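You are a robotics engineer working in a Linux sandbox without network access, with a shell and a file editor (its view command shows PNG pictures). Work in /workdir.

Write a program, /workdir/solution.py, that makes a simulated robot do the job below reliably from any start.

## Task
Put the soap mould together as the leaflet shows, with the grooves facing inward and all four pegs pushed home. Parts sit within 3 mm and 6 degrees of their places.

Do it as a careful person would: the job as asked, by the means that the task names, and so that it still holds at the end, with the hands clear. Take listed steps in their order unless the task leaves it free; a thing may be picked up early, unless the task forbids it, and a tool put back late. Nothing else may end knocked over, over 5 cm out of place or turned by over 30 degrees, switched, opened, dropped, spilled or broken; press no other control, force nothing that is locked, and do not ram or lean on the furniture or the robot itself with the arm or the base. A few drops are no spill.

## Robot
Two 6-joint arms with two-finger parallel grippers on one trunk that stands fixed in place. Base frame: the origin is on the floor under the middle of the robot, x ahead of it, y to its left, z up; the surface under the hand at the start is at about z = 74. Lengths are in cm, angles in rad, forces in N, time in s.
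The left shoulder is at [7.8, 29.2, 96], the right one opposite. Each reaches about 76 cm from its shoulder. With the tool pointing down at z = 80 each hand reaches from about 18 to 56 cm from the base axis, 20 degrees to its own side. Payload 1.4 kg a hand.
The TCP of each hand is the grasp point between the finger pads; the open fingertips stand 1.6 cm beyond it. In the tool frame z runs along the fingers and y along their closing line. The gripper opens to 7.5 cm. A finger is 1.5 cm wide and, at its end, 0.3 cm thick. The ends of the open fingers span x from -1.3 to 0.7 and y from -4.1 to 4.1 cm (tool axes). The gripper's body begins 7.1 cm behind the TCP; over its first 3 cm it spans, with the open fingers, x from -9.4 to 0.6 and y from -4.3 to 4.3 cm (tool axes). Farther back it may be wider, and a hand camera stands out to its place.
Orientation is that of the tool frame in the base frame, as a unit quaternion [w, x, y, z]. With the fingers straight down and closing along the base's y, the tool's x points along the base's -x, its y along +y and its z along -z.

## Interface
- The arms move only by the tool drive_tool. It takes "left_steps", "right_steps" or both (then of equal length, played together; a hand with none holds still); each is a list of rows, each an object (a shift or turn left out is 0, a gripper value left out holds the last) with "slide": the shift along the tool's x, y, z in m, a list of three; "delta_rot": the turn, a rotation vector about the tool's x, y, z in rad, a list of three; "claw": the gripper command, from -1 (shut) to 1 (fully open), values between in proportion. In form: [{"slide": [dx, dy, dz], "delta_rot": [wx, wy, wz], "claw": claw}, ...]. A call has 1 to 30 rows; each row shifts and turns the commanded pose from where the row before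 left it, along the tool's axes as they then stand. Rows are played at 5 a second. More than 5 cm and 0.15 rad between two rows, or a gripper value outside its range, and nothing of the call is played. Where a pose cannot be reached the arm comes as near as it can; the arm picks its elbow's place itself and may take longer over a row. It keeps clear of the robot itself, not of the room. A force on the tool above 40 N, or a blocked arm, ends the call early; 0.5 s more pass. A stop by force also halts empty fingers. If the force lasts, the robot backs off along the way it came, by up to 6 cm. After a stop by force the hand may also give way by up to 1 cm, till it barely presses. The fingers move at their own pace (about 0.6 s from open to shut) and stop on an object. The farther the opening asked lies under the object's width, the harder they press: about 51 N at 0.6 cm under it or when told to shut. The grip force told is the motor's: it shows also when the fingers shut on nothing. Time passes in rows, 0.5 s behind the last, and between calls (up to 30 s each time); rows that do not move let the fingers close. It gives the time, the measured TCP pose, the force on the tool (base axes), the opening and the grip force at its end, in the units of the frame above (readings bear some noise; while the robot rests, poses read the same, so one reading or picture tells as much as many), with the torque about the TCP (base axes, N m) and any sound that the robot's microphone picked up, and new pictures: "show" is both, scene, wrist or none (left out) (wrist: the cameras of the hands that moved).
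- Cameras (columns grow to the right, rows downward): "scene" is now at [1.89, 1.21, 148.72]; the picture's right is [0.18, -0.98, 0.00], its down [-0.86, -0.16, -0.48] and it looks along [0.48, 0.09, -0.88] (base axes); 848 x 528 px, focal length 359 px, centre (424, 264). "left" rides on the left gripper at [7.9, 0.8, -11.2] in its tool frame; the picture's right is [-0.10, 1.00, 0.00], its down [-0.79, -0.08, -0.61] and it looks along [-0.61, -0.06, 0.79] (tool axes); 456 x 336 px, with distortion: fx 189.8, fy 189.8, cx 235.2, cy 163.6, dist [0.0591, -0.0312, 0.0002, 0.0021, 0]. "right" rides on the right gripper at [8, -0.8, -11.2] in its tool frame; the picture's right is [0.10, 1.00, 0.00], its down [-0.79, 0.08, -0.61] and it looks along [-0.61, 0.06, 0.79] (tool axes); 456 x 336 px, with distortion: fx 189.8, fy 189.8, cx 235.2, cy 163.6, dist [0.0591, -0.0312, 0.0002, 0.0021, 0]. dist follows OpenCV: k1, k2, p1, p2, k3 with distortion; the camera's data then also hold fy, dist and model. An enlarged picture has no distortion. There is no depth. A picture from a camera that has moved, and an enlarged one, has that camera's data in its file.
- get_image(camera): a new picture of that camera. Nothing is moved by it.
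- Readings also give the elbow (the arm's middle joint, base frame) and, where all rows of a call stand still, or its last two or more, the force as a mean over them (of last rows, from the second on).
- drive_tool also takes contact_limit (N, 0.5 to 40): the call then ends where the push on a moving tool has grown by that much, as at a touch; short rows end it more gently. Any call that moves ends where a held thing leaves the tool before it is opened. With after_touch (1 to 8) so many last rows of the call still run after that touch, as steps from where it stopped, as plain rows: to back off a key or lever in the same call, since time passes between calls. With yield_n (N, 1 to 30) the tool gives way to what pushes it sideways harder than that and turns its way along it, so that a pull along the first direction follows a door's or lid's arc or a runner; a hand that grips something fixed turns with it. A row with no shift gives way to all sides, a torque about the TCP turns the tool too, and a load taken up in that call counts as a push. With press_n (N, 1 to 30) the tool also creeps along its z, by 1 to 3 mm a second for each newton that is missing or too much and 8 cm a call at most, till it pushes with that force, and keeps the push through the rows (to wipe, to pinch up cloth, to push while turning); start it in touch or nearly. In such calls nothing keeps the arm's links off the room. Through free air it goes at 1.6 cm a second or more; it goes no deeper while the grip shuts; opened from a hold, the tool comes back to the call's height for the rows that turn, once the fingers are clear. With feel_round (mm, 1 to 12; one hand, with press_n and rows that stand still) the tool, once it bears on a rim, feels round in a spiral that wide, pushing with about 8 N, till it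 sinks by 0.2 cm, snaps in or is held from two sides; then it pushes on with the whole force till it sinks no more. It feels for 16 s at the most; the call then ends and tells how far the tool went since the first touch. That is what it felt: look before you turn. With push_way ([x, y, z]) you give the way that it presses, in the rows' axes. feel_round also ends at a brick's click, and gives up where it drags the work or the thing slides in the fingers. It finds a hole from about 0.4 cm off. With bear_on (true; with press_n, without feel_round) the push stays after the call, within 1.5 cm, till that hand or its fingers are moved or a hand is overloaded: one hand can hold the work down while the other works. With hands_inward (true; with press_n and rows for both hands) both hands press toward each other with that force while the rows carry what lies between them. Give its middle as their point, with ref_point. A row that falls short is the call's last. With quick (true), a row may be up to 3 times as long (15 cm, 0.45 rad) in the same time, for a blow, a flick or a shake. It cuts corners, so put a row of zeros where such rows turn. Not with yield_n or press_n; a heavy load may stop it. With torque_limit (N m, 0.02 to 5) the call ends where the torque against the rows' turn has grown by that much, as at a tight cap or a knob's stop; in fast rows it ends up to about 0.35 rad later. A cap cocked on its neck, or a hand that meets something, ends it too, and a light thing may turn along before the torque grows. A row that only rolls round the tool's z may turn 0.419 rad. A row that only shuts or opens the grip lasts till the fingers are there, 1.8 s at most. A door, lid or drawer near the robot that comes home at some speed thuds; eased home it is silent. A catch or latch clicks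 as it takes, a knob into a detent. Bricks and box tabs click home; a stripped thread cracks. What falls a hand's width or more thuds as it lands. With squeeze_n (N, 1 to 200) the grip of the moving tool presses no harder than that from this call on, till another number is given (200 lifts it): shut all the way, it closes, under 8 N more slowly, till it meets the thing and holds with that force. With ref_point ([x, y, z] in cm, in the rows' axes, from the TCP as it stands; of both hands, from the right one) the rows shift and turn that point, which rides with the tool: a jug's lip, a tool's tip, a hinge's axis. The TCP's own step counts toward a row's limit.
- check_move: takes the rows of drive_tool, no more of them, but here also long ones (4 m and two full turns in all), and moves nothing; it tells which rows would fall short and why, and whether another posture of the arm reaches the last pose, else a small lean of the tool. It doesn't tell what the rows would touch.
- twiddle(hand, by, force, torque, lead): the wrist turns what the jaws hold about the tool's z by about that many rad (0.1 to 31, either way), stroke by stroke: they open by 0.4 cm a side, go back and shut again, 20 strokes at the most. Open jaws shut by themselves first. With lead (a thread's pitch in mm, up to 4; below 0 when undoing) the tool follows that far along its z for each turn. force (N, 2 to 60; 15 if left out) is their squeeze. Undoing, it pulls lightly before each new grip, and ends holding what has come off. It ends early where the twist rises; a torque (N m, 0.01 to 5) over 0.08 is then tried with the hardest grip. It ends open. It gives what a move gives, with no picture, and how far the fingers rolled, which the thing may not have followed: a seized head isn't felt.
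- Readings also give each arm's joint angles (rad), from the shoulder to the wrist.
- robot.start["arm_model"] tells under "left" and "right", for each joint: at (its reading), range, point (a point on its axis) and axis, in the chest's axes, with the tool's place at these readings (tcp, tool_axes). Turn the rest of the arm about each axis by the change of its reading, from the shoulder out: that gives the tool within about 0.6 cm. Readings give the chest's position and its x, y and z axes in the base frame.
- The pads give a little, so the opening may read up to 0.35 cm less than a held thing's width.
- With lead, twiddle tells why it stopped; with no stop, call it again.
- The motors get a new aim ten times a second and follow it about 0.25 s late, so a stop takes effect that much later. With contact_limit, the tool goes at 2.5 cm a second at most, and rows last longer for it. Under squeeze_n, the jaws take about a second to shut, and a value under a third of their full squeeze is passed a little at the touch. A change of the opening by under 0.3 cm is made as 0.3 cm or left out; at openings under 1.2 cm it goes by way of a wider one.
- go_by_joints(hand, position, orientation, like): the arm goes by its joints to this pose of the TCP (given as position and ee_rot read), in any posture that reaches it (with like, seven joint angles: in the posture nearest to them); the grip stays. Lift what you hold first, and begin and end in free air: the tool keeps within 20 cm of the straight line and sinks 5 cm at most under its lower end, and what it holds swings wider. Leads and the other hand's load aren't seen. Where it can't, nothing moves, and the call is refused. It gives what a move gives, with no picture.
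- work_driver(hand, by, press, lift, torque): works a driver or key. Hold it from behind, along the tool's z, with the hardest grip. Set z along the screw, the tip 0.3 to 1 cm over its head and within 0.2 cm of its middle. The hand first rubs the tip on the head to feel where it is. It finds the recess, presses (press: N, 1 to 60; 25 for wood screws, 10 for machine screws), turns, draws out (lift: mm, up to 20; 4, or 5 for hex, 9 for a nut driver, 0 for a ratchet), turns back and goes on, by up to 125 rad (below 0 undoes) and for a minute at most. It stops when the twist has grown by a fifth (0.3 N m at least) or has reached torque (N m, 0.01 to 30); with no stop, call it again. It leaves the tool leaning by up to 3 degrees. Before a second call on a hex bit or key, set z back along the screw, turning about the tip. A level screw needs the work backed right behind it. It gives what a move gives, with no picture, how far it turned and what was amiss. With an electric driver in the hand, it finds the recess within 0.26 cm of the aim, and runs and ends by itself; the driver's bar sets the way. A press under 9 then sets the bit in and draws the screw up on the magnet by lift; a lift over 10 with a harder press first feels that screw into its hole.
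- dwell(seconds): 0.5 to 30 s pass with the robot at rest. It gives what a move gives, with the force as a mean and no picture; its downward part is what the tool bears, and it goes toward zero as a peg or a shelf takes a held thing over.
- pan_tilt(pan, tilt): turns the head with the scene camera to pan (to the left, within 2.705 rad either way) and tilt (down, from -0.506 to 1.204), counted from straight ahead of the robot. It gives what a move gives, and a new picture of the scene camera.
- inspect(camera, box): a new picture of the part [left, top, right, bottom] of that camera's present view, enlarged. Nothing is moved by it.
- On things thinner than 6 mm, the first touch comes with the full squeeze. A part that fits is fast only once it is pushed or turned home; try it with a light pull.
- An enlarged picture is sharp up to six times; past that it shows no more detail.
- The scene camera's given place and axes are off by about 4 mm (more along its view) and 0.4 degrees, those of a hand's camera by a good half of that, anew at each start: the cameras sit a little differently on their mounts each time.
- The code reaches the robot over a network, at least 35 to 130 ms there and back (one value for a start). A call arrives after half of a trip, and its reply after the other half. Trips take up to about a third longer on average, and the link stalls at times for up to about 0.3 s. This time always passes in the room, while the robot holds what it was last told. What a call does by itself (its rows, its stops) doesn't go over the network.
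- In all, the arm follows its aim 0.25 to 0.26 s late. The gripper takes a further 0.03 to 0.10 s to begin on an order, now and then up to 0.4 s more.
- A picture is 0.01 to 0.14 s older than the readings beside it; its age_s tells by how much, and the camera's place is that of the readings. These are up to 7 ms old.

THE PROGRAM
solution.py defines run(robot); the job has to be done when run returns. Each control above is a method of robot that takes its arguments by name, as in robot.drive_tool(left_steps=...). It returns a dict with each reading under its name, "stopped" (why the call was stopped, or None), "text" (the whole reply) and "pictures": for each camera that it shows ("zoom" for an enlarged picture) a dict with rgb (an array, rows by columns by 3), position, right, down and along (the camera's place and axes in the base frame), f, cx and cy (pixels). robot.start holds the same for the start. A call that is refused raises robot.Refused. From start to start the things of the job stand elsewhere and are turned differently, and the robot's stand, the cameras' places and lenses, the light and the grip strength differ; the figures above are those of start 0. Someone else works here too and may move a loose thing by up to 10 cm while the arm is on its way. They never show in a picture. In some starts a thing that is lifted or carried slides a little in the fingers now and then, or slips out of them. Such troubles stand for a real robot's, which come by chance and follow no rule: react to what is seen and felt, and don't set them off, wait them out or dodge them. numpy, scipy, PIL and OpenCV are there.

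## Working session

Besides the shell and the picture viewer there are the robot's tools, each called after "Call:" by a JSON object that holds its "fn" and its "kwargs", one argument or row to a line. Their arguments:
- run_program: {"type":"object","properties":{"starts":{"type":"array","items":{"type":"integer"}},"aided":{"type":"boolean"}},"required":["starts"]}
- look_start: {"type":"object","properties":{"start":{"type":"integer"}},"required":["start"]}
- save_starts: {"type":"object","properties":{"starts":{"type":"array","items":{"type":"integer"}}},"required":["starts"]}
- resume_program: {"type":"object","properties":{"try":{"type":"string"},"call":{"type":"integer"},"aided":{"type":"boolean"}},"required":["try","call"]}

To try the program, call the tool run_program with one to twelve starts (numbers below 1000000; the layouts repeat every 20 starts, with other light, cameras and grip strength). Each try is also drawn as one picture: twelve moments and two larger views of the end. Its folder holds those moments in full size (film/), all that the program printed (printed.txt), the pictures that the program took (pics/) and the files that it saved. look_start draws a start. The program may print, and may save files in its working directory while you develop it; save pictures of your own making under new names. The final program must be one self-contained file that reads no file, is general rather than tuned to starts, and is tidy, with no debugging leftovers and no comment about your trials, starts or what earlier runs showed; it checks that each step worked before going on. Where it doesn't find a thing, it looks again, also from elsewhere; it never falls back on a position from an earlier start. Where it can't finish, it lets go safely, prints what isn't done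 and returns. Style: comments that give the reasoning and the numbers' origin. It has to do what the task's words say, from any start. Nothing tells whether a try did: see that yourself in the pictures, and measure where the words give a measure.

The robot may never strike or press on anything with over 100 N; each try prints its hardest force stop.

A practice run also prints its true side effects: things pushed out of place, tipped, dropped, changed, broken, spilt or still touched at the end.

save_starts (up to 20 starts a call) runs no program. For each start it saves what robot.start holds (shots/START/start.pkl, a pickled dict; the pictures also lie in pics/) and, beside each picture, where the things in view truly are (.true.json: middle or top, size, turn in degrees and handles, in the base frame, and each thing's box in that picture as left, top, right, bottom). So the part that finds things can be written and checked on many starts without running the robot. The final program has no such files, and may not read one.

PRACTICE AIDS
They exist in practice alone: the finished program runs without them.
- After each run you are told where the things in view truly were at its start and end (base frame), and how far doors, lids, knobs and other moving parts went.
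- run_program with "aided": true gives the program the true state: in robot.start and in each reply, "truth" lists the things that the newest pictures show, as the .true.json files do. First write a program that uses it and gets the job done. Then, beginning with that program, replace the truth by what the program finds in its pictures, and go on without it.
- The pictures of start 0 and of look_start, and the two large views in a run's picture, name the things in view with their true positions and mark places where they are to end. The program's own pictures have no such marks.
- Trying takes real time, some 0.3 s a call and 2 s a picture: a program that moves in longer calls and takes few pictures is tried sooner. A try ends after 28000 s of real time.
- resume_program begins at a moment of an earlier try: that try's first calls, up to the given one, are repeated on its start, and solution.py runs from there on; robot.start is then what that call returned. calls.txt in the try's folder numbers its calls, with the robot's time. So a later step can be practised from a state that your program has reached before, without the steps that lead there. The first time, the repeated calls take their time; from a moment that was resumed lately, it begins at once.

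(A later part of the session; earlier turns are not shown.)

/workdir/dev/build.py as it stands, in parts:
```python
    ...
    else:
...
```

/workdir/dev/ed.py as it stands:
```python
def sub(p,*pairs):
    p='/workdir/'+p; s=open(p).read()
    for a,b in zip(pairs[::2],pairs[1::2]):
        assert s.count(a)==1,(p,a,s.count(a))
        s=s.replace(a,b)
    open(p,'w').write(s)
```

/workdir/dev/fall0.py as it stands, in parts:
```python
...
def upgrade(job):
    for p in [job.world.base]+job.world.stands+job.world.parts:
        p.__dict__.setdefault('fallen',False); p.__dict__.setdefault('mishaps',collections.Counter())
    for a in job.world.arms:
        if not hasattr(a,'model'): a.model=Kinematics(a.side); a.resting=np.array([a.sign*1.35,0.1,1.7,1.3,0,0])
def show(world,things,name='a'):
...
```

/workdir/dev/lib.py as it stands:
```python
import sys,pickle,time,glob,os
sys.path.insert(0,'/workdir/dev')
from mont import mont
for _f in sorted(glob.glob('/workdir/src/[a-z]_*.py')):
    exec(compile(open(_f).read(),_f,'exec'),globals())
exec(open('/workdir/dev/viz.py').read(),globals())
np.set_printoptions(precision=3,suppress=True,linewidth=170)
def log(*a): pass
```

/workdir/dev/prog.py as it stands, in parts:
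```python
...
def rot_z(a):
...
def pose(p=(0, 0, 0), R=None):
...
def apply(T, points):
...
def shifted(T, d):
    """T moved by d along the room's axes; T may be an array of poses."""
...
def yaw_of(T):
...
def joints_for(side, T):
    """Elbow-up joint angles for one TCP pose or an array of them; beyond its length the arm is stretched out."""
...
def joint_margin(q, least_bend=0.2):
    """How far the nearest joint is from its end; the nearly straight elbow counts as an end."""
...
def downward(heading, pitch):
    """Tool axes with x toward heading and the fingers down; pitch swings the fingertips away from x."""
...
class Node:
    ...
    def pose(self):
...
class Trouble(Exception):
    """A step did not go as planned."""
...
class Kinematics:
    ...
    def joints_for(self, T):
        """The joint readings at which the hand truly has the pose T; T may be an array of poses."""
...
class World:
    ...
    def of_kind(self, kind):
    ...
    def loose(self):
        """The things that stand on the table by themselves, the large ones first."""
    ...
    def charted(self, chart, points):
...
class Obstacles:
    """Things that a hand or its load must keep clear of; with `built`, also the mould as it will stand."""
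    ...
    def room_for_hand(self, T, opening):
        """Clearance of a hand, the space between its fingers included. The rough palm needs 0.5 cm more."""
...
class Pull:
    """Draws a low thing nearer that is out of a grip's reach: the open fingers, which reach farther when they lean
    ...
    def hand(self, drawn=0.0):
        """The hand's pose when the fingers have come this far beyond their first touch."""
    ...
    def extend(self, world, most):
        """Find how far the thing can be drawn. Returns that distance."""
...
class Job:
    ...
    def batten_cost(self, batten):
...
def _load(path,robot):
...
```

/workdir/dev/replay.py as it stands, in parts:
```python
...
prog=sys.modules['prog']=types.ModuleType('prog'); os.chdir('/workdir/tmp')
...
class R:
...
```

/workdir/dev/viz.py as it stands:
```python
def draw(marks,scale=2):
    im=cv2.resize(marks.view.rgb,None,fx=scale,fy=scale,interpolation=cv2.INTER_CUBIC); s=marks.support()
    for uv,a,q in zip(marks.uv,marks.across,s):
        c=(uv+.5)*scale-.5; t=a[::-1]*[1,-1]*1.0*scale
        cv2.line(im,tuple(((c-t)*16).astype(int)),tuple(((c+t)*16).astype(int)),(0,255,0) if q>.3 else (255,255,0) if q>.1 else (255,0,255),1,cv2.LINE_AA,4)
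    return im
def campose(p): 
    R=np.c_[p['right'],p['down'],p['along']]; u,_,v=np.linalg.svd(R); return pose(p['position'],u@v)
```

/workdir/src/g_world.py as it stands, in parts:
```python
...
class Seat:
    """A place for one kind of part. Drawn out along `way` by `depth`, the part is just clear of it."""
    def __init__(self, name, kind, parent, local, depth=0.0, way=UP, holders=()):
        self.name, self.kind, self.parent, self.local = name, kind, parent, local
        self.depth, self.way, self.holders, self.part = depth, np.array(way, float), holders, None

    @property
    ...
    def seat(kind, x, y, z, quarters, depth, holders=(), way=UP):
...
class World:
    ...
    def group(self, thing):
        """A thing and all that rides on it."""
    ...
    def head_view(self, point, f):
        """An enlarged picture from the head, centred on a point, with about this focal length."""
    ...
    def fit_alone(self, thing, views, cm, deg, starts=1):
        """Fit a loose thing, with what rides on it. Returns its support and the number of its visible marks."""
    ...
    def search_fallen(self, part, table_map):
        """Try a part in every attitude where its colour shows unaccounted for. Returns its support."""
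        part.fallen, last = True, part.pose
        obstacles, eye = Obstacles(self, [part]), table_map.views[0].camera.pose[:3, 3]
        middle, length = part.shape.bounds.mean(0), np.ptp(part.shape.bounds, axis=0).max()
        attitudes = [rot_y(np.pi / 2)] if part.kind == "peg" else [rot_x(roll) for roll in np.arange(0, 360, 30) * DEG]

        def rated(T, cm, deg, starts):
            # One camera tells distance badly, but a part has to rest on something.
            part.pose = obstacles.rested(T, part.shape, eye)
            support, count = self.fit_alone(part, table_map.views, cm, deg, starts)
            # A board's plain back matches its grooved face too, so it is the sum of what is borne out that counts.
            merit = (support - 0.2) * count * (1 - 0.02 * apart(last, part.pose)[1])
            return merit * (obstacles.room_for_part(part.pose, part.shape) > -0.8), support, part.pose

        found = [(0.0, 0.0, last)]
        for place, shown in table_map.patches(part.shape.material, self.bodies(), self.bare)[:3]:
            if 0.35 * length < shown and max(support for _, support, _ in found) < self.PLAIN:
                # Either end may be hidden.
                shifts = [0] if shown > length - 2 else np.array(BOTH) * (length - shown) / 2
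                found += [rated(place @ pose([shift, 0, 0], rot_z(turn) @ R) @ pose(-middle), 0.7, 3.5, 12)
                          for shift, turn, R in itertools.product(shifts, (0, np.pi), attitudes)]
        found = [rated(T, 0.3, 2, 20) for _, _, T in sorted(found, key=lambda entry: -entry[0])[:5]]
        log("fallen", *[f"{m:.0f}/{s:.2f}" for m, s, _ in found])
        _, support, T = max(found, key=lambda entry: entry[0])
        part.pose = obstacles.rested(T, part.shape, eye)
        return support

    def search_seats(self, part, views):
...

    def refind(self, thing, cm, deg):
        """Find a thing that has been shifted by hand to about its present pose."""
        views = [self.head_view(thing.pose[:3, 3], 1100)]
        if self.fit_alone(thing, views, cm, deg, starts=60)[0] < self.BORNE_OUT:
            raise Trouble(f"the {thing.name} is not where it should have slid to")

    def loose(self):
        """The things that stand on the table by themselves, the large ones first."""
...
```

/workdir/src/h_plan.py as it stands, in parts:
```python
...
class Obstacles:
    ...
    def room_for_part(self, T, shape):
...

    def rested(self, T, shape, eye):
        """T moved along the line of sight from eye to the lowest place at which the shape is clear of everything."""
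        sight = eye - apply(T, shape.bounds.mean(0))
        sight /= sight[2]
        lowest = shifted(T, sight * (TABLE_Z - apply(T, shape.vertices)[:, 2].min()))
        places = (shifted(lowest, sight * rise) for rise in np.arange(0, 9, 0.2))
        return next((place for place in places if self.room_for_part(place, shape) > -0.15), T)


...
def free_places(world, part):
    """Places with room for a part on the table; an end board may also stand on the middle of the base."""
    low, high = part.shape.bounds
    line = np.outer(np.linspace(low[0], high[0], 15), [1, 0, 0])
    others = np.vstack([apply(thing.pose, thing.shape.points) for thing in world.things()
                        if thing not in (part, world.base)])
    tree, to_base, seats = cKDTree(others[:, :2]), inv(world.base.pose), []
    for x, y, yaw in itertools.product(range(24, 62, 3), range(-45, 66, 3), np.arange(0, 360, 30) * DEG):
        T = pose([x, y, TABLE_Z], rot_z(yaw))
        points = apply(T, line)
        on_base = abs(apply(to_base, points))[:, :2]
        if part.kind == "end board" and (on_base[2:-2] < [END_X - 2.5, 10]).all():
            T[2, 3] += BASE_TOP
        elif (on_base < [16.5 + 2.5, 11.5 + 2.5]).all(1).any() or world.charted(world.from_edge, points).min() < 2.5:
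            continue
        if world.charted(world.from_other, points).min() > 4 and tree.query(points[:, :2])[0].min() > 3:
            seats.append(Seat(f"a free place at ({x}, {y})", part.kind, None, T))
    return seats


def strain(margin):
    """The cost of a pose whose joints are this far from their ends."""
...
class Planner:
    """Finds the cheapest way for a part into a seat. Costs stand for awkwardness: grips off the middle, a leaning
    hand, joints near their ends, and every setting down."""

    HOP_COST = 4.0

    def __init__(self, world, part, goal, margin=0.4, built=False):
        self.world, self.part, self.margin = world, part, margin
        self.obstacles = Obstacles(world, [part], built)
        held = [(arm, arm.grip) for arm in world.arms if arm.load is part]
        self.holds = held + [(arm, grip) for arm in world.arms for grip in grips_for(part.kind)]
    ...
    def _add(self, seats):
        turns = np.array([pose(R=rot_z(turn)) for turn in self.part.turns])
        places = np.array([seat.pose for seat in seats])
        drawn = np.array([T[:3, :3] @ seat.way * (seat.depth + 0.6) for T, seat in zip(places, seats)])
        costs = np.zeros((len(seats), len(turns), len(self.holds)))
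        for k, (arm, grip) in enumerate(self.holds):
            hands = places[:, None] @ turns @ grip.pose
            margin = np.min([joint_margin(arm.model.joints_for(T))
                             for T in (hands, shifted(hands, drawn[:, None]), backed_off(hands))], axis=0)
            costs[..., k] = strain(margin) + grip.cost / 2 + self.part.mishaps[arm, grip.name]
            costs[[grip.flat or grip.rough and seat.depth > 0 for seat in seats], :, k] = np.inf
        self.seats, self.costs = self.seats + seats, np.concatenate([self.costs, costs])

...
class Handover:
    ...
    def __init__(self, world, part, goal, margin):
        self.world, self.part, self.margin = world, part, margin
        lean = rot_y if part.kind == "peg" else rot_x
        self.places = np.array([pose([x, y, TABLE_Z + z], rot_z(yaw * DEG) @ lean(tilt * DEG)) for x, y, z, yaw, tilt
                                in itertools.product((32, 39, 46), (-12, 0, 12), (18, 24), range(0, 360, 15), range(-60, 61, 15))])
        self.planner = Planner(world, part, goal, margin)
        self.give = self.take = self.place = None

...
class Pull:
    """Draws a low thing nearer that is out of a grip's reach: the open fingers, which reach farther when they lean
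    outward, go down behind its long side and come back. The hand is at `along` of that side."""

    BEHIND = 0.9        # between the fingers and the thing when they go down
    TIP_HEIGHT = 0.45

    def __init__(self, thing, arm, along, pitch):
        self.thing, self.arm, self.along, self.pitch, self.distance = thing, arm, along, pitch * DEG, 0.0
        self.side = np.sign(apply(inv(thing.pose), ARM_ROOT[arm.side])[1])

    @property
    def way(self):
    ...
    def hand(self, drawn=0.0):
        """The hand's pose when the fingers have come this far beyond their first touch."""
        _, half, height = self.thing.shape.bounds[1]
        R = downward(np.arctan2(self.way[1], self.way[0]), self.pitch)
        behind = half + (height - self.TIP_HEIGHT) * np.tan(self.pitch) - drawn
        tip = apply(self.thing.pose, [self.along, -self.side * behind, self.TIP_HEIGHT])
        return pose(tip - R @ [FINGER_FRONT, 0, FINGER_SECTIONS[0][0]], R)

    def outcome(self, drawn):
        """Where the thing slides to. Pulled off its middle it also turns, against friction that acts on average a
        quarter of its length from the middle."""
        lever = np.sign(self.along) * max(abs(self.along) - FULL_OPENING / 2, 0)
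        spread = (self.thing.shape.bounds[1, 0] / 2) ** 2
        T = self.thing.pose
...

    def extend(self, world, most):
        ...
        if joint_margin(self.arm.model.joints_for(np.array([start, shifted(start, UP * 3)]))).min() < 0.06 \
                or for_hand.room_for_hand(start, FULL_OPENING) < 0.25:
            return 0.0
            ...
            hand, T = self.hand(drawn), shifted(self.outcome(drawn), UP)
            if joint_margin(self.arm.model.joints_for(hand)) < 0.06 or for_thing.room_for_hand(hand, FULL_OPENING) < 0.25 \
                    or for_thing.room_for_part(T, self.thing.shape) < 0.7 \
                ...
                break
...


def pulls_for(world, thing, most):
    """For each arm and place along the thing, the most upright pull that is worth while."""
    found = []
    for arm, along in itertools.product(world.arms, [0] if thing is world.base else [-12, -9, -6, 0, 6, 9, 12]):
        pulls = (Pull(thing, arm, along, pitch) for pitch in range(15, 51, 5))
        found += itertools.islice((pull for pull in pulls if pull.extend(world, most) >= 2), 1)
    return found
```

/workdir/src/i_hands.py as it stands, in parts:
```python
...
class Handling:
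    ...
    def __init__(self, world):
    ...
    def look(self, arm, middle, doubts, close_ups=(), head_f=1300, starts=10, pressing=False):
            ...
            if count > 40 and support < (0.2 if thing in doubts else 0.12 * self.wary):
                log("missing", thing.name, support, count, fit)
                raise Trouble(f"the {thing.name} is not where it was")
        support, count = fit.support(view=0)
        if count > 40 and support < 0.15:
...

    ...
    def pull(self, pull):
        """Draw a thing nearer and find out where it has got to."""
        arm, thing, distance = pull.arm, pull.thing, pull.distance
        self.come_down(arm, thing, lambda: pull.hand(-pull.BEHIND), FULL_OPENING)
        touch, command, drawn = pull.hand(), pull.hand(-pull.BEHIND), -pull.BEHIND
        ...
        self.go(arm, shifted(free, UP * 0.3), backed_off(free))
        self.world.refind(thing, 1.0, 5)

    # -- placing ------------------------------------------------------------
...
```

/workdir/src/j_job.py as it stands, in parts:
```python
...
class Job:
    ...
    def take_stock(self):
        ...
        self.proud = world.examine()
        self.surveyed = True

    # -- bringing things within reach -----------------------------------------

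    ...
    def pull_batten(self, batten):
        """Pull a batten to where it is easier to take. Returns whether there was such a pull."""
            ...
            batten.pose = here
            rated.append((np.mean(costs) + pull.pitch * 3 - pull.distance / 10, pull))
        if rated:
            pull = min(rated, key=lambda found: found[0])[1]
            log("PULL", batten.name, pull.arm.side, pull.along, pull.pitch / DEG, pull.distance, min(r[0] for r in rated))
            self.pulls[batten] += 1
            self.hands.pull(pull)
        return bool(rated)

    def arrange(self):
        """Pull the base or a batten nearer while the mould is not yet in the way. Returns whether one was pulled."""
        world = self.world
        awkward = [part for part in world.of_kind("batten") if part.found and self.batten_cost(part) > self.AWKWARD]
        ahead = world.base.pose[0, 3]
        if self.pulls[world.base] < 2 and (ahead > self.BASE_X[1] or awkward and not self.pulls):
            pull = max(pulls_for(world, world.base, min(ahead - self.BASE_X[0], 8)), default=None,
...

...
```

```bash
cd /workdir; cat > tmp/t.py <<'E'
import sys; sys.path.insert(0,'/workdir/dev')
from fall0 import *
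r=R(); job=prog._load('/workdir/runs/018_start26/state_50.pkl',r); upgrade(job); w=job.world
b=w.of_kind('batten')[1]; print(b.pose[:3,3],yaw_of(b.pose)/DEG,job.batten_cost(b),w.base.pose[:3,3],job.pulls.values())
print(w.charted(w.from_edge,apply(b.pose,b.shape.vertices)).min())
for arm in w.arms:
  for along in (-12,-9,9,12):
    for pitch in (35,40,45,50):
        p=Pull(b,arm,along,pitch); st=p.hand(-p.BEHIND)
        m=joint_margin(arm.model.joints_for(np.array([st,shifted(st,UP*3)])))
        if m.min()>0: print(arm.side,along,pitch,m,Obstacles(w).room_for_hand(st,7.5),p.extend(w,9))
for t in w.loose(): print(t.name,t.pose[:2,3],round(yaw_of(t.pose)/DEG))
E
python tmp/t.py
```

```text
[69.45  5.39 74.  ] -82.92707284751656 99 [42.86  6.72 74.  ] dict_values([1, 1])
39.0
left -12 45 [0.15 0.14] 0.37017345428466797 0.0
left -12 50 [0.25 0.25] -0.504756 0.0
left -9 45 [0.03 0.01] 0.44999504 0.0
left -9 50 [0.18 0.18] -0.20533657 0.0
base [42.86  6.72] 88
long rack [49.91 40.3 ] 6
short rack [ 41.69 -35.02] -20
side board 1 [49.66 32.2 ] -180
side board 2 [48.73 27.88] 177
end board 1 [ 56.28 -13.91] -5
end board 2 [ 51.75 -19.14] -2
batten 1 [50.84 54.92] 29
batten 2 [69.45  5.39] -83
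peg block [ 57.21 -36.36] -5
```

```bash
cd /workdir; for r in runs/017* runs/018* runs/020*; do echo $r; grep -E "TROUBLE" $r/log.txt | cut -c1-100 | uniq -f1 | head -4; done
```

```text
runs/017_start21
 112 TROUBLE the right arm stopped: right hand out of reach, approached as far as the arm can
 662 TROUBLE no peg can be brought to its place
runs/017_start22
 454 TROUBLE the fingers closed to 0.0 cm on the side board 2
runs/017_start23
1348 TROUBLE the short divider 2 does not go into its seat
1371 TROUBLE no short divider can be brought to its place
runs/017_start24
  49 TROUBLE the base does not show
 325 TROUBLE the side board 2 is no longer in the left hand
runs/018_start25
 990 TROUBLE the long divider 1 is not home
runs/018_start26
 132 TROUBLE the batten 2 is not where it was
1554 TROUBLE the short divider 2 does not go into its seat
runs/018_start27
1137 TROUBLE the short divider 1 does not go into its seat
1795 TROUBLE the right arm stopped: right hand out of reach, approached as far as the arm can
2096 TROUBLE the short divider 1 does not go into its seat
runs/018_start28
 267 TROUBLE the end board 2 is no longer in the right hand
 774 TROUBLE the left arm stopped: stopped in row 11 (left hand): the force on the tool passed its l
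 875 TROUBLE the fingers closed to 0.0 cm on the peg 1
runs/018_start29
1468 TROUBLE the short divider 2 does not go into its seat
1733 TROUBLE the left hand's camera does not show what it should
1759 TROUBLE the left arm stopped: left hand out of reach, approached as far as the arm can
1759 TROUBLE a pose is out of the left arm's reach
runs/018_start30
  76 TROUBLE the left hand's camera does not show what it should
runs/018_start31
1382 TROUBLE the batten 1 is not where it should have slid to
runs/018_start32
 146 TROUBLE the end board 2 is no longer in the right hand
 317 TROUBLE no end board can be brought to its place
runs/020_start33
 124 TROUBLE the end board 1 is no longer in the right hand 
 386 TROUBLE the side board 2 is no longer in the left hand 
 415 TROUBLE the side board 2 is not where it was 
 444 TROUBLE the fingers closed to 0.0 cm on the side board 2 
runs/020_start34
 136 TROUBLE the batten 2 is not where it should have slid to 
 210 TROUBLE the end board 1 is no longer in the left hand 
 392 TROUBLE no end board can be brought to its place 
```

```bash
cd /workdir; cat > tmp/e1.py <<'E'
import sys; sys.path.insert(0,'/workdir/dev')
from ed import sub
# --- pulls with the hand rolled
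sub('src/h_plan.py',
'''    """Draws a low thing nearer that is out of a grip's reach: the open fingers, which reach farther when they lean
    outward, go down behind its long side and come back. The hand is at `along` of that side."""
''','''    """Draws a low thing nearer that is out of a grip's reach: the open fingers, which reach farther when they lean
    outward, go down behind its long side and come back. The hand is at `along` of that side. Rolled by a quarter
    turn and shut, it guides the thing less well, but reaches 3 cm farther and keeps its camera off the table."""
''',
'''    def __init__(self, thing, arm, along, pitch):
        self.thing, self.arm, self.along, self.pitch, self.distance = thing, arm, along, pitch * DEG, 0.0
''','''    def __init__(self, thing, arm, along, pitch, roll):
        self.thing, self.arm, self.along, self.pitch, self.roll = thing, arm, along, pitch * DEG, roll
        self.opening, self.distance = 0.0 if roll else FULL_OPENING, 0.0
''',
'''        R = downward(np.arctan2(self.way[1], self.way[0]), self.pitch)
''','''        R = downward(np.arctan2(self.way[1], self.way[0]), self.pitch) @ rot_z(self.roll * np.pi / 2)
        corner = [0.14, -0.45 * self.roll] if self.roll else [FINGER_FRONT, 0]
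''',
'''R @ [FINGER_FRONT, 0, FINGER_SECTIONS[0][0]], R)''','''R @ [*corner, FINGER_SECTIONS[0][0]], R)''',
'''abs(self.along) - FULL_OPENING / 2, 0)''','''abs(self.along) - self.opening / 2, 0)''',
'''for_hand.room_for_hand(start, FULL_OPENING)''','''for_hand.room_for_hand(start, self.opening)''',
'''for_thing.room_for_hand(hand, FULL_OPENING)''','''for_thing.room_for_hand(hand, self.opening)''',
'''    """For each arm and place along the thing, the most upright pull that is worth while."""
    found = []
    for arm, along in itertools.product(world.arms, [0] if thing is world.base else [-12, -9, -6, 0, 6, 9, 12]):
        pulls = (Pull(thing, arm, along, pitch) for pitch in range(15, 51, 5))
''','''    """For each arm, place along the thing and roll, the most upright pull that is worth while."""
    places, rolls = ([0], [0]) if thing is world.base else ([-12, -9, -6, 0, 6, 9, 12], [0, -1, 1])
    found = []
    for arm, along, roll in itertools.product(world.arms, places, rolls):
        pulls = (Pull(thing, arm, along, pitch, roll) for pitch in range(15, 56, 5))
''',
# --- places near the edge
'''            seats.append(Seat(f"a free place at ({x}, {y})", part.kind, None, T))
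''','''            seats.append(Seat(f"a free place at ({x}, {y})", part.kind, None, T))
            # A board that topples lands up to 8 cm from where it stood.
            seats[-1].risk = max(8 - world.charted(world.from_edge, points).min(), 0) / 4
''',
'''            costs[..., k] = strain(margin) + grip.cost / 2 + self.part.mishaps[arm, grip.name]
''','''            costs[..., k] = strain(margin) + risks + grip.cost / 2 + self.part.mishaps[arm, grip.name]
''',
'''        costs = np.zeros((len(seats), len(turns), len(self.holds)))
''','''        costs, risks = np.zeros((len(seats), len(turns), len(self.holds))), np.array([[seat.risk] for seat in seats])
''',
'''    hand, joints near their ends, and every setting down."""''','''    hand, joints near their ends, and every setting down, the more so near the table's edge."""''',
'''itertools.product((32, 39, 46), (-12, 0, 12)''','''itertools.product((35, 41, 47), (-12, 0, 12)''',
'''    def rested(self, T, shape, eye):
        """T moved along the line of sight from eye to the lowest place at which the shape is clear of everything."""
''','''    def rests(self, T, shape, eye):
        """T moved along the line of sight from eye: down to the table, and from there up until the shape is clear."""
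''',
'''        return next((place for place in places if self.room_for_part(place, shape) > -0.15), T)''',
'''        return lowest, next((place for place in places if self.room_for_part(place, shape) > -0.15), T)''')
sub('src/i_hands.py','''lambda: pull.hand(-pull.BEHIND), FULL_OPENING)''','''lambda: pull.hand(-pull.BEHIND), pull.opening)''',
'''        """Draw a thing nearer and find out where it has got to."""''','''        """Draw a thing nearer. Returns whether it is found about where it should have slid to."""''',
'''        self.world.refind(thing, 1.0, 5)
''','''        views = [self.world.head_view(thing.pose[:3, 3], 1100)]
        thing.found = self.world.fit_alone(thing, views, 1.0, 5, starts=60)[0] > self.world.BORNE_OUT
        return thing.found
''',
'''                log("missing", thing.name, support, count, fit)
''','''                log("missing", thing.name, support, count, fit)
                thing.found = not thing.fallen
''')
sub('src/g_world.py','''    def refind(self, thing, cm, deg):
        """Find a thing that has been shifted by hand to about its present pose."""
        views = [self.head_view(thing.pose[:3, 3], 1100)]
        if self.fit_alone(thing, views, cm, deg, starts=60)[0] < self.BORNE_OUT:
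            raise Trouble(f"the {thing.name} is not where it should have slid to")

''','',
'''        self.depth, self.way, self.holders, self.part = depth, np.array(way, float), holders, None
''','''        self.depth, self.way, self.holders = depth, np.array(way, float), holders
        self.part, self.risk = None, 0.0
''',
'''            # One camera tells distance badly, but a part has to rest on something.
            part.pose = obstacles.rested(T, part.shape, eye)
''','''            part.pose = T
''',
'''        found = [(0.0, 0.0, last)]
''','''        def rested(T):
            # One camera tells distance badly, but a part has to rest on something. In a wrong attitude it would be
            # pushed up on to its neighbours, so it is also tried on the table.
            lowest, clear = obstacles.rests(T, part.shape, eye)
            return [clear] + [lowest] * (clear[2, 3] - lowest[2, 3] > 1.5)

        found = [(0.0, 0.0, last)]
''',
'''                found += [rated(place @ pose([shift, 0, 0], rot_z(turn) @ R) @ pose(-middle), 0.7, 3.5, 12)
                          for shift, turn, R in itertools.product(shifts, (0, np.pi), attitudes)]
        found = [rated(T, 0.3, 2, 20) for _, _, T in sorted(found, key=lambda entry: -entry[0])[:5]]
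        log("fallen", *[f"{m:.0f}/{s:.2f}" for m, s, _ in found])
        _, support, T = max(found, key=lambda entry: entry[0])
        part.pose = obstacles.rested(T, part.shape, eye)
        return support
''','''                found += [rated(T, 0.7, 3.5, 12) for shift, turn, R in itertools.product(shifts, (0, np.pi), attitudes)
                          for T in rested(place @ pose([shift, 0, 0], rot_z(turn) @ R) @ pose(-middle))]
        found = [rated(T, 0.4, 2, 20) for _, _, first in sorted(found, key=lambda entry: -entry[0])[:5] for T in rested(first)]
        log("fallen", *[f"{m:.0f}/{s:.2f}/{T[2, 3]:.1f}" for m, s, T in found])
        _, support, T = max(found, key=lambda entry: entry[0])
        part.pose = min(rested(T), key=lambda rest: abs(rest[2, 3] - T[2, 3]))
        return support
''')
sub('src/j_job.py','''            self.pulls[batten] += 1
            self.hands.pull(pull)
''','''            self.pulls[batten] += 1
            self.surveyed = self.hands.pull(pull)
''','''                self.hands.pull(pull)
                return True''','''                self.surveyed = self.hands.pull(pull)
                return True''',
'''pull.pitch * 3 - pull.distance / 10, pull))''','''pull.pitch * 3 - pull.distance / 10 + abs(pull.roll), pull))''',
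'''pull.along, pull.pitch / DEG,''','''pull.along, pull.pitch / DEG, "roll", pull.roll,''',
'''        self.surveyed = True

    # -- bringing''','''        self.surveyed, self.arranged = True, False

    # -- bringing''',
'''        """Pull the base or a batten nearer while the mould is not yet in the way. Returns whether one was pulled."""''',
'''        """Pull the base or a batten nearer, best before the mould is in the way. Returns whether one was pulled."""''',
'''        awkward = [part for part in world.of_kind("batten") if part.found and self.batten_cost(part) > self.AWKWARD]
''','''        awkward = [part for part in world.of_kind("batten") if part in world.loose() and part.found and not part.fallen
                   and self.pulls[part] < 3 and self.batten_cost(part) > self.AWKWARD]
''',
'''        if self.pulls[world.base] < 2 and (ahead''','''        bare = len(world.group(world.base)) == 1
        if bare and self.pulls[world.base] < 2 and (ahead''')
E
python tmp/e1.py; sed -i 's/p.__dict__.setdefault(.fallen.,False);/p.__dict__.setdefault("fallen",False);/' dev/fall0.py
python - <<'E'
s=open('/workdir/dev/fall0.py').read()
s=s.replace("    for a in job.world.arms:\n        if not hasattr","    for st in job.world.slots+sum(job.world.steps,[]): st.__dict__.setdefault('risk',0.)\n    for a in job.world.arms:\n        if not hasattr")
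open('/workdir/dev/fall0.py','w').write(s)
E
cat > tmp/t.py <<'E'
import sys; sys.path.insert(0,'/workdir/dev')
from fall0 import *
r=R(); job=prog._load('/workdir/runs/018_start26/state_50.pkl',r); upgrade(job); w=job.world
b=w.of_kind('batten')[1]; prog._LOG=sys.stdout
def pull(p): b.pose=p.outcome(p.distance); return True
job.hands.pull=pull
for k in range(3):
    t0=time.time(); print(job.pull_batten(b),b.pose[:2,3],yaw_of(b.pose)/DEG,job.batten_cost(b),time.time()-t0)
E
python tmp/t.py & python dev/fall0.py 020_start33 269; wait
```

```text
   4 PULL batten 2 left -6 35.00 roll -1 7.00 56.39
True [65.33  4.87] -55.75504473686637 99 4.072686433792114
   5 PULL batten 2 right 6 50.00 roll -1 3.50 12.60
True [63.61  3.71] -69.34105879219146 9.197462017538719 0.9246087074279785
False [63.61  3.71] -69.34105879219146 9.197462017538719 0.20097613334655762Traceback (most recent call last):
  File "/workdir/dev/fall0.py", line 31, in <module>
    t0=time.time(); w.survey(); print('survey',time.time()-t0)
                    ~~~~~~~~^^
  File "prog", line 1332, in survey
  File "prog", line 1313, in search_all
  File "prog", line 1299, in search
  File "prog", line 1271, in search_fallen
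  File "prog", line 1263, in rested
TypeError: can't multiply sequence by non-int of type 'numpy.bool'
```

```bash
cd /workdir; python - <<'E'
import sys; sys.path.insert(0,'/workdir/dev')
from ed import sub
sub('src/g_world.py','''            return [clear] + [lowest] * (clear[2, 3] - lowest[2, 3] > 1.5)''','''            return [clear, lowest] if clear[2, 3] - lowest[2, 3] > 1.5 else [clear]''')
E
python dev/fall0.py 018_start32 52 2>&1 | cut -c1-250 > tmp/o1.txt; python dev/fall0.py 020_start33 269 | cut -c1-250; cat tmp/o1.txt
```

```text
   9 fallen 136/0.61/74.7 136/0.61/74.7 129/0.60/76.3 129/0.61/76.3 86/0.31/74.9
   9 search side board 2 0.61 True [48.72 42.51 74.94] -178.54 71.95
survey 8.651422023773193
route 0 0.8165504932403564
0.3 True 1.362687587738037 [('left', [(0.1, 'flat at 0, heading 0, pitch 15'), (0.2, 'flat at -2, heading 0, pitch 15'), (0.2, 'flat at 2, heading 0, pitch 15')]), ('right', [])]
left flat at 4, heading 0, pitch 15 -> at 0, heading 0, pitch 0 0.0 0.5637755102040818 [47. 12. 92.] 180.0 59.99999999999999
   6 fallen 202/0.56/74.7 202/0.56/74.7 134/0.55/74.8 112/0.42/75.7 112/0.42/75.8
   6 search end board 2 0.56 True [56.05 -16.35 74.89] -173.74 79.02
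survey 6.407949924468994
route 2 1.224637508392334
0.3 True 0.6213507652282715 [('left', []), ('right', [(1.4, 'flat at -2, heading 0, pitch 15'), (1.9, 'flat at 10, heading 0, pitch 15'), (1.9, 'flat at 10, heading 0, pitch 0')])]
right flat at -2, heading 0, pitch 15 -> at 2, heading 0, pitch 20 0.0 1.7865833294770748 [47. 12. 92.] 180.0 29.99999999999999
```

```bash
cd /workdir; python - <<'E'
import sys; sys.path.insert(0,'/workdir/dev')
from ed import sub
sub('src/g_world.py','''        _, support, T = max(found, key=lambda entry: entry[0])
''','''        merit, support, T = max(found, key=lambda entry: entry[0])
''','''key=lambda rest: abs(rest[2, 3] - T[2, 3]))
        return support
''','''key=lambda rest: abs(rest[2, 3] - T[2, 3]))
        # Among so many attitudes one always matches a few edges by chance.
        return support if merit > 16 * part.plainness**2 else 0.0
''')
E
cd dev; (time python ghost.py 6 2>&1 | tail -12 | cut -c1-150) & (python ghost.py 11 2>&1 | tail -4| cut -c1-150); wait
```

```text
HOP peg 1 right at 0, heading 0, pitch 50 -> peg at (13, -9) 7.7 1
HOP peg 2 right at 0, heading 0, pitch 30 -> peg at (13, 9) 5.0 1
HOP peg 3 right at 0, heading 0, pitch 20 -> peg at (-13, -9) 4.2 1
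HOP peg 4 right at 0, heading 0, pitch 20 -> peg at (-13, 9) 4.2 1
HOP long divider 1 left at 0, heading 0, pitch 10 -> long divider at (0, -3) 4.0 1
HOP long divider 2 left at 0, heading 0, pitch 10 -> long divider at (0, 3) 4.0 1
HOP short divider 1 right at -1, heading 0, pitch 45 -> short divider at (7, 0) 6.4 1
HOP short divider 2 right at 0, heading 0, pitch 30 -> short divider at (2, 0) 4.8 1
HOP short divider 3 right at 1, heading 0, pitch 15 -> short divider at (-2, 0) 4.1 1
HOP short divider 4 right at 0, heading 0, pitch 10 -> short divider at (-7, 0) 4.0 1
HOP batten 1 left at 0, heading 0, pitch 15 -> batten at (0, -5) 4.1 1
HOP batten 2 left at 4, heading 0, pitch 35 -> batten at (0, 5) 6.3 1
HOP short divider 2 left at 0, heading 0, pitch 40 -> short divider at (2, 0) 5.9 1
HOP short divider 1 left at -1, heading 0, pitch 45 -> short divider at (7, 0) 7.9 1
HOP batten 1 left at 0, heading 0, pitch 30 -> batten at (0, -5) 4.7 1
HOP batten 2 left at 2, heading 0, pitch 30 -> batten at (0, 5) 5.2 1
real	0m42.719s
user	0m41.676s
sys	0m0.687s
```

```bash
cd /workdir; python dev/build.py; rm -rf runs/00[2-7]_* runs/01[0-6]_* runs/019_*; ls runs | wc -l
```

```text
34
```

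Call:
{"fn": "run_program", "kwargs": {
  "starts": [40,41,42,43,45,46,47,49]
}}

```text
start 40: the program ran to its end; ended at 891 s after 966 calls; force stops 0; side effects: none; picture: runs/021_start40/film.png
truly, at the start (base frame, cm): soap mould base middle [40.9, 15.8, 74.9], turned -87.0 degrees; mould end board middle [46.6, -6.4, 77.6], turned -92.0 degrees; mould side board middle [47.9, 38.0, 76.5], turned -1.0 degrees; long divider middle [51.6, 46.5, 77.1], turned -7.0 degrees; top batten middle [67.5, 7.7, 74.6], turned -96.0 degrees; mould end board middle [46.2, -11.4, 77.6], turned -87.0 degrees; mould side board middle [45.5, 41.5, 76.5], turned 0.0 degrees; long divider middle [52.2, 50.7, 77.1], turned -7.0 degrees; top batten middle [47.2, 65.2, 74.6], turned -32.0 degrees; short divider middle [37.8, -21.5, 77.1], turned -73.0 degrees; mould peg middle [61.2, -20.8, 78.2], turned -116.0 degrees; short divider middle [38.9, -25.0, 77.1], turned -73.0 degrees; mould peg middle [59.5, -24.1, 78.2], turned -116.0 degrees; short divider middle [40.0, -28.6, 77.1], turned -73.0 degrees; mould peg middle [57.9, -27.4, 78.2], turned -116.0 degrees; short divider middle [41.1, -32.1, 77.1], turned -73.0 degrees
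truly, at the end (base frame, cm): soap mould base middle [41.0, 15.8, 74.9], turned -87.0 degrees; mould end board middle [40.3, 28.7, 78.8], turned 93.0 degrees; mould side board middle [49.1, 16.2, 78.3], turned -87.0 degrees; long divider middle [38.4, 15.6, 78.3], turned -87.0 degrees; top batten middle [46.1, 16.0, 81.4], turned -87.0 degrees; mould end board middle [41.7, 2.9, 78.8], turned -87.0 degrees; mould side board middle [32.8, 15.3, 78.3], turned 93.0 degrees; long divider middle [43.5, 15.9, 78.3], turned -87.0 degrees; top batten middle [35.9, 15.5, 81.4], turned -87.0 degrees; short divider middle [41.4, 8.5, 78.3], turned -87.0 degrees; mould peg middle [32.3, 2.5, 79.5], turned -27.0 degrees; short divider middle [41.2, 13.3, 78.3], turned -87.0 degrees; mould peg middle [50.9, 3.4, 79.5], turned -87.0 degrees; short divider middle [40.8, 18.2, 78.3], turned -87.0 degrees; mould peg middle [31.1, 28.3, 79.5], turned -42.0 degrees; short divider middle [40.6, 23.0, 78.3], turned -87.0 degrees

start 41: the program ran to its end; ended at 723 s after 861 calls; force stops 0; side effects: none; picture: runs/021_start41/film.png
truly, at the start (base frame, cm): soap mould base middle [37.5, 6.3, 74.9], turned -93.0 degrees; mould end board middle [43.4, -14.6, 77.6], turned -97.0 degrees; mould side board middle [40.3, 26.2, 76.5], turned 1.0 degrees; long divider middle [35.1, 36.5, 77.1], turned -7.0 degrees; top batten middle [53.1, 6.2, 74.6], turned -89.0 degrees; mould end board middle [39.4, -22.1, 77.6], turned 90.0 degrees; mould side board middle [40.6, 29.9, 76.5], turned -2.0 degrees; long divider middle [35.6, 40.6, 77.1], turned -7.0 degrees; top batten middle [53.6, 50.7, 74.6], turned -178.0 degrees; short divider middle [36.9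, -29.6, 77.1], turned -83.0 degrees; mould peg middle [51.8, -28.5, 78.2], turned -77.0 degrees; short divider middle [37.3, -33.3, 77.1], turned -83.0 degrees; mould peg middle [52.7, -32.1, 78.2], turned -77.0 degrees; short divider middle [37.8, -37.0, 77.1], turned -83.0 degrees; mould peg middle [53.5, -35.7, 78.2], turned -77.0 degrees; short divider middle [38.2, -40.7, 77.1], turned -83.0 degrees
truly, at the end (base frame, cm): soap mould base middle [37.5, 6.3, 74.9], turned -93.0 degrees; mould end board middle [36.8, -6.6, 78.8], turned -93.0 degrees; mould side board middle [29.4, 6.8, 78.3], turned 87.0 degrees; long divider middle [40.1, 6.1, 78.3], turned -94.0 degrees; top batten middle [32.5, 6.6, 81.4], turned -93.0 degrees; mould end board middle [38.3, 19.2, 78.8], turned 87.0 degrees; mould side board middle [45.6, 5.8, 78.3], turned -93.0 degrees; long divider middle [35.0, 6.4, 78.3], turned -94.0 degrees; top batten middle [42.7, 6.1, 81.4], turned 87.0 degrees; short divider middle [37.4, 3.8, 78.3], turned -93.0 degrees; mould peg middle [27.5, -6.1, 79.5], turned 102.0 degrees; short divider middle [37.1, -1.1, 78.3], turned -94.0 degrees; mould peg middle [46.1, -7.0, 79.5], turned -48.0 degrees; short divider middle [37.8, 8.8, 78.3], turned -94.0 degrees; mould peg middle [29.1, 19.8, 79.5], turned 72.0 degrees; short divider middle [38.0, 13.6, 78.3], turned -94.0 degrees
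Trouble: the side board 2 is no longer in the left hand

start 42: the program ran to its end; ended at 960 s after 1188 calls; force stops 0; side effects: none; picture: runs/021_start42/film.png
truly, at the start (base frame, cm): soap mould base middle [40.4, 4.1, 74.9], turned 77.0 degrees; mould end board middle [62.0, -29.3, 77.6], turned 173.0 degrees; mould side board middle [45.9, 25.9, 76.5], turned 0.0 degrees; long divider middle [50.8, 45.0, 77.1], turned -1.0 degrees; top batten middle [59.7, 4.0, 74.6], turned 93.0 degrees; mould end board middle [44.6, -43.7, 77.6], turned -59.0 degrees; mould side board middle [44.0, 32.7, 76.5], turned 13.0 degrees; long divider middle [50.9, 49.2, 77.1], turned -1.0 degrees; top batten middle [51.7, 63.6, 74.6], turned 156.0 degrees; short divider middle [39.9, -18.2, 77.1], turned -87.0 degrees; mould peg middle [55.9, -18.3, 78.2], turned -102.0 degrees; short divider middle [40.1, -21.9, 77.1], turned -87.0 degrees; mould peg middle [55.1, -21.9, 78.2], turned -102.0 degrees; short divider middle [40.3, -25.6, 77.1], turned -87.0 degrees; mould peg middle [54.3, -25.5, 78.2], turned -102.0 degrees; short divider middle [40.5, -29.3, 77.1], turned -87.0 degrees
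truly, at the end (base frame, cm): soap mould base middle [40.3, 4.1, 74.9], turned 77.0 degrees; mould end board middle [37.4, -8.4, 78.8], turned -103.0 degrees; mould side board middle [32.4, 6.0, 78.3], turned 77.0 degrees; long divider middle [42.8, 3.5, 78.3], turned -103.0 degrees; top batten middle [45.3, 2.9, 81.5], turned 77.0 degrees; mould end board middle [43.3, 16.7, 78.8], turned 77.0 degrees; mould side board middle [48.3, 2.2, 78.3], turned -103.0 degrees; long divider middle [37.9, 4.7, 78.3], turned -103.0 degrees; top batten middle [35.5, 5.2, 81.4], turned 77.0 degrees; short divider middle [39.7, 1.8, 78.3], turned -104.0 degrees; mould peg middle [28.4, -6.3, 79.5], turned -14.0 degrees; short divider middle [38.7, -3.0, 78.3], turned -104.0 degrees; mould peg middle [46.5, -10.5, 79.5], turned -148.0 degrees; short divider middle [41.0, 6.5, 78.3], turned -104.0 degrees; mould peg middle [34.2, 18.8, 79.5], turned 19.0 degrees; short divider middle [42.1, 11.3, 78.3], turned -104.0 degrees
Trouble: the end board 1 is no longer in the left hand
Trouble: a pose is out of the left arm's reach
Trouble: a pose is out of the left arm's reach
Trouble: a pose is out of the left arm's reach
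Trouble: a pose is out of the left arm's reach

start 43: the program ran to its end; ended at 596 s after 625 calls; force stops 0; side effects: sm peg2 is still touched; picture: runs/021_start43/film.png
truly, at the start (base frame, cm): soap mould base middle [44.7, 16.3, 74.9], turned -95.0 degrees; mould end board middle [38.5, -4.4, 77.6], turned 90.0 degrees; mould side board middle [43.9, 37.5, 76.5], turned 1.0 degrees; long divider middle [42.3, 47.2, 77.1], turned 0.0 degrees; top batten middle [62.1, 18.9, 74.6], turned 88.0 degrees; mould end board middle [40.1, -12.6, 77.6], turned 96.0 degrees; mould side board middle [47.0, 42.0, 76.5], turned 2.0 degrees; long divider middle [42.3, 51.4, 77.1], turned 0.0 degrees; top batten middle [44.9, 64.3, 74.6], turned 143.0 degrees; short divider middle [36.8, -21.4, 77.1], turned -68.0 degrees; mould peg middle [58.2, -10.8, 78.2], turned -88.0 degrees; short divider middle [38.2, -24.8, 77.1], turned -68.0 degrees; mould peg middle [58.4, -14.5, 78.2], turned -88.0 degrees; short divider middle [39.5, -28.2, 77.1], turned -68.0 degrees; mould peg middle [58.5, -18.2, 78.2], turned -88.0 degrees; short divider middle [40.9, -31.7, 77.1], turned -68.0 degrees
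truly, at the end (base frame, cm): soap mould base middle [39.3, 16.5, 74.9], turned -94.0 degrees; mould end board middle [38.3, 3.7, 78.8], turned -94.0 degrees; mould side board middle [31.1, 17.2, 78.3], turned 86.0 degrees; long divider middle [42.3, 47.2, 77.1], turned 0.0 degrees; top batten middle [56.4, 19.0, 74.6], turned 93.0 degrees; mould end board middle [40.2, 29.4, 78.8], turned 86.0 degrees; mould side board middle [47.3, 16.1, 78.3], turned -94.0 degrees; long divider middle [42.3, 51.4, 77.1], turned 0.0 degrees; top batten middle [44.9, 64.3, 74.6], turned 143.0 degrees; short divider middle [36.8, -21.4, 77.1], turned -68.0 degrees; mould peg middle [30.9, 30.1, 79.5], turned -109.0 degrees; short divider middle [38.2, -24.8, 77.1], turned -68.0 degrees; mould peg middle [58.4, -14.5, 78.2], turned -88.0 degrees; short divider middle [39.5, -28.2, 77.1], turned -68.0 degrees; mould peg middle [12.2, -54.0, 97.5], turned -166.0 degrees; short divider middle [40.9, -31.7, 77.1], turned -68.0 degrees
Trouble: the end board 1 is no longer in the left hand
Trouble: the end board 1 is no longer in the left hand
Trouble: the peg 2 does not go into its seat
Trouble: the peg 2 does not go into its seat
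Trouble: something holds the right hand back
Trouble: something holds the right hand back
Not done: peg at (-13, -9), peg at (-13, 9), long divider at (0, -3), long divider at (0, 3), short divider at (-7, 0), short divider at (-2, 0), short divider at (2, 0), short divider at (7, 0), batten at (0, -5), batten at (0, 5)

start 45: the program ran to its end; ended at 778 s after 942 calls; force stops 0; side effects: none; picture: runs/021_start45/film.png
truly, at the start (base frame, cm): soap mould base middle [40.2, 14.3, 74.9], turned -86.0 degrees; mould end board middle [38.2, -6.6, 77.6], turned -89.0 degrees; mould side board middle [44.1, 35.3, 76.5], turned -1.0 degrees; long divider middle [37.5, 48.6, 77.1], turned -10.0 degrees; top batten middle [58.7, 11.2, 74.6], turned -86.0 degrees; mould end board middle [34.9, -11.2, 77.6], turned -91.0 degrees; mould side board middle [38.9, 40.3, 76.5], turned 3.0 degrees; long divider middle [38.2, 52.8, 77.1], turned -10.0 degrees; top batten middle [45.5, 63.5, 74.6], turned -16.0 degrees; short divider middle [33.8, -21.3, 77.1], turned -69.0 degrees; mould peg middle [62.7, -12.3, 78.2], turned -116.0 degrees; short divider middle [35.1, -24.7, 77.1], turned -69.0 degrees; mould peg middle [61.0, -15.6, 78.2], turned -116.0 degrees; short divider middle [36.4, -28.2, 77.1], turned -69.0 degrees; mould peg middle [59.4, -18.9, 78.2], turned -116.0 degrees; short divider middle [37.7, -31.6, 77.1], turned -69.0 degrees
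truly, at the end (base frame, cm): soap mould base middle [40.2, 14.3, 74.9], turned -86.0 degrees; mould end board middle [41.1, 1.4, 78.8], turned -86.0 degrees; mould side board middle [48.3, 14.8, 78.3], turned -86.0 degrees; long divider middle [37.6, 14.0, 78.3], turned -86.0 degrees; top batten middle [45.2, 14.7, 81.4], turned -86.0 degrees; mould end board middle [39.3, 27.1, 78.8], turned 94.0 degrees; mould side board middle [32.1, 13.6, 78.3], turned 94.0 degrees; long divider middle [42.7, 14.4, 78.3], turned -86.0 degrees; top batten middle [35.0, 13.8, 81.4], turned -86.0 degrees; short divider middle [40.7, 6.9, 78.3], turned -86.0 degrees; mould peg middle [31.9, 0.7, 79.5], turned -161.0 degrees; short divider middle [40.3, 11.8, 78.3], turned -86.0 degrees; mould peg middle [50.3, 2.1, 79.5], turned -101.0 degrees; short divider middle [40.0, 16.7, 78.3], turned -86.0 degrees; mould peg middle [30.0, 26.5, 79.5], turned -41.0 degrees; short divider middle [39.7, 21.5, 78.3], turned -86.0 degrees
Trouble: the batten 2 is not where it was

start 46: the program ran to its end; ended at 863 s after 975 calls; force stops 0; side effects: none; picture: runs/021_start46/film.png
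truly, at the start (base frame, cm): soap mould base middle [48.2, 6.2, 74.9], turned -94.0 degrees; mould end board middle [57.0, -14.5, 77.6], turned -95.0 degrees; mould side board middle [49.6, 27.2, 76.5], turned -3.0 degrees; long divider middle [51.0, 37.5, 77.1], turned 6.0 degrees; top batten middle [65.2, 7.9, 74.6], turned -85.0 degrees; mould end board middle [52.5, -19.7, 77.6], turned -92.0 degrees; mould side board middle [50.5, 31.5, 76.5], turned 0.0 degrees; long divider middle [50.5, 41.7, 77.1], turned 6.0 degrees; top batten middle [51.7, 54.2, 74.6], turned 29.0 degrees; short divider middle [44.3, -30.4, 77.1], turned -110.0 degrees; mould peg middle [58.4, -31.4, 78.2], turned -96.0 degrees; short divider middle [43.0, -33.9, 77.1], turned -110.0 degrees; mould peg middle [58.1, -35.1, 78.2], turned -96.0 degrees; short divider middle [41.8, -37.4, 77.1], turned -110.0 degrees; mould peg middle [57.7, -38.8, 78.2], turned -96.0 degrees; short divider middle [40.5, -40.8, 77.1], turned -110.0 degrees
truly, at the end (base frame, cm): soap mould base middle [43.7, 6.2, 74.9], turned -92.0 degrees; mould end board middle [43.2, -6.6, 78.8], turned -92.0 degrees; mould side board middle [51.9, 5.9, 78.3], turned -92.0 degrees; long divider middle [46.3, 6.1, 78.3], turned -93.0 degrees; top batten middle [38.7, 6.4, 81.4], turned -92.0 degrees; mould end board middle [44.3, 19.2, 78.8], turned 88.0 degrees; mould side board middle [35.6, 6.6, 78.3], turned 87.0 degrees; long divider middle [41.2, 6.4, 78.3], turned -93.0 degrees; top batten middle [48.9, 6.0, 81.4], turned -92.0 degrees; short divider middle [43.4, -1.1, 78.3], turned -92.0 degrees; mould peg middle [33.9, -6.2, 79.5], turned -3.0 degrees; short divider middle [43.7, 3.8, 78.3], turned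 -92.0 degrees; mould peg middle [52.5, -7.0, 79.5], turned -62.0 degrees; short divider middle [43.9, 8.7, 78.3], turned -92.0 degrees; mould peg middle [35.1, 19.6, 79.5], turned -32.0 degrees; short divider middle [44.2, 13.6, 78.3], turned -92.0 degrees
Trouble: the side board 1 is no longer in the left hand

start 47: the program ran to its end; ended at 755 s after 850 calls; force stops 0; side effects: none; picture: runs/021_start47/film.png
truly, at the start (base frame, cm): soap mould base middle [38.4, 7.2, 74.9], turned -89.0 degrees; mould end board middle [31.4, -15.2, 77.6], turned -102.0 degrees; mould side board middle [38.7, 57.4, 76.5], turned -177.0 degrees; long divider middle [40.5, 39.2, 77.1], turned 1.0 degrees; top batten middle [58.1, -1.8, 74.6], turned 98.0 degrees; mould end board middle [38.8, -22.0, 77.6], turned -88.0 degrees; mould side board middle [65.0, 28.5, 76.5], turned -174.0 degrees; long divider middle [40.4, 43.4, 77.1], turned 1.0 degrees; top batten middle [40.2, 50.1, 74.6], turned 4.0 degrees; short divider middle [37.0, -28.3, 77.1], turned -100.0 degrees; mould peg middle [51.8, -30.7, 78.2], turned -76.0 degrees; short divider middle [36.4, -32.0, 77.1], turned -100.0 degrees; mould peg middle [52.7, -34.3, 78.2], turned -76.0 degrees; short divider middle [35.7, -35.6, 77.1], turned -100.0 degrees; mould peg middle [53.6, -37.9, 78.2], turned -76.0 degrees; short divider middle [35.1, -39.3, 77.1], turned -100.0 degrees
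truly, at the end (base frame, cm): soap mould base middle [38.4, 7.2, 74.9], turned -89.0 degrees; mould end board middle [38.3, 20.1, 78.8], turned 91.0 degrees; mould side board middle [46.6, 7.2, 78.3], turned -89.0 degrees; long divider middle [35.9, 7.2, 78.3], turned -89.0 degrees; top batten middle [43.6, 7.3, 81.5], turned 91.0 degrees; mould end board middle [38.6, -5.7, 78.8], turned -89.0 degrees; mould side board middle [30.3, 7.0, 78.3], turned 91.0 degrees; long divider middle [41.0, 7.2, 78.3], turned -89.0 degrees; top batten middle [33.3, 7.1, 81.4], turned -89.0 degrees; short divider middle [38.6, -0.2, 78.3], turned -89.0 degrees; mould peg middle [29.4, -5.8, 79.5], turned 106.0 degrees; short divider middle [38.6, 4.7, 78.3], turned -89.0 degrees; mould peg middle [47.9, -5.5, 79.5], turned 46.0 degrees; short divider middle [38.5, 9.6, 78.3], turned -89.0 degrees; mould peg middle [29.0, 20.0, 79.5], turned 61.0 degrees; short divider middle [38.4, 14.5, 78.3], turned -89.0 degrees

start 49: the program ran to its end; ended at 879 s after 962 calls; force stops 0; side effects: none; picture: runs/021_start49/film.png
truly, at the start (base frame, cm): soap mould base middle [43.0, 15.3, 74.9], turned -89.0 degrees; mould end board middle [45.0, -5.7, 77.6], turned -90.0 degrees; mould side board middle [43.3, 36.0, 76.5], turned 5.0 degrees; long divider middle [47.9, 48.6, 77.1], turned -15.0 degrees; top batten middle [59.6, 17.0, 74.6], turned -97.0 degrees; mould end board middle [57.6, -10.3, 77.6], turned -95.0 degrees; mould side board middle [45.5, 41.5, 76.5], turned 0.0 degrees; long divider middle [49.0, 52.7, 77.1], turned -15.0 degrees; top batten middle [50.2, 67.3, 74.6], turned 0.0 degrees; short divider middle [34.9, -12.9,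 77.1], turned -87.0 degrees; mould peg middle [60.8, -16.8, 78.2], turned -94.0 degrees; short divider middle [35.1, -16.6, 77.1], turned -87.0 degrees; mould peg middle [60.6, -20.5, 78.2], turned -94.0 degrees; short divider middle [35.2, -20.3, 77.1], turned -87.0 degrees; mould peg middle [60.3, -24.2, 78.2], turned -94.0 degrees; short divider middle [35.4, -24.0, 77.1], turned -87.0 degrees
truly, at the end (base frame, cm): soap mould base middle [39.5, 15.0, 74.9], turned -88.0 degrees; mould end board middle [39.2, 27.9, 78.8], turned 92.0 degrees; mould side board middle [31.4, 14.7, 78.3], turned 92.0 degrees; long divider middle [37.0, 14.9, 78.3], turned -88.0 degrees; top batten middle [34.5, 14.8, 81.4], turned -88.0 degrees; mould end board middle [40.0, 2.1, 78.8], turned -88.0 degrees; mould side board middle [47.7, 15.3, 78.3], turned -88.0 degrees; long divider middle [42.1, 15.1, 78.3], turned -88.0 degrees; top batten middle [44.7, 15.2, 81.4], turned -88.0 degrees; short divider middle [39.4, 22.4, 78.3], turned -88.0 degrees; mould peg middle [30.7, 1.9, 79.5], turned -13.0 degrees; short divider middle [39.6, 17.5, 78.3], turned -88.0 degrees; mould peg middle [49.3, 2.5, 79.5], turned -73.0 degrees; short divider middle [39.7, 7.7, 78.3], turned -88.0 degrees; mould peg middle [29.8, 27.7, 79.5], turned -43.0 degrees; short divider middle [39.6, 12.6, 78.3], turned -88.0 degrees
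Trouble: the end board 1 is no longer in the left hand
```

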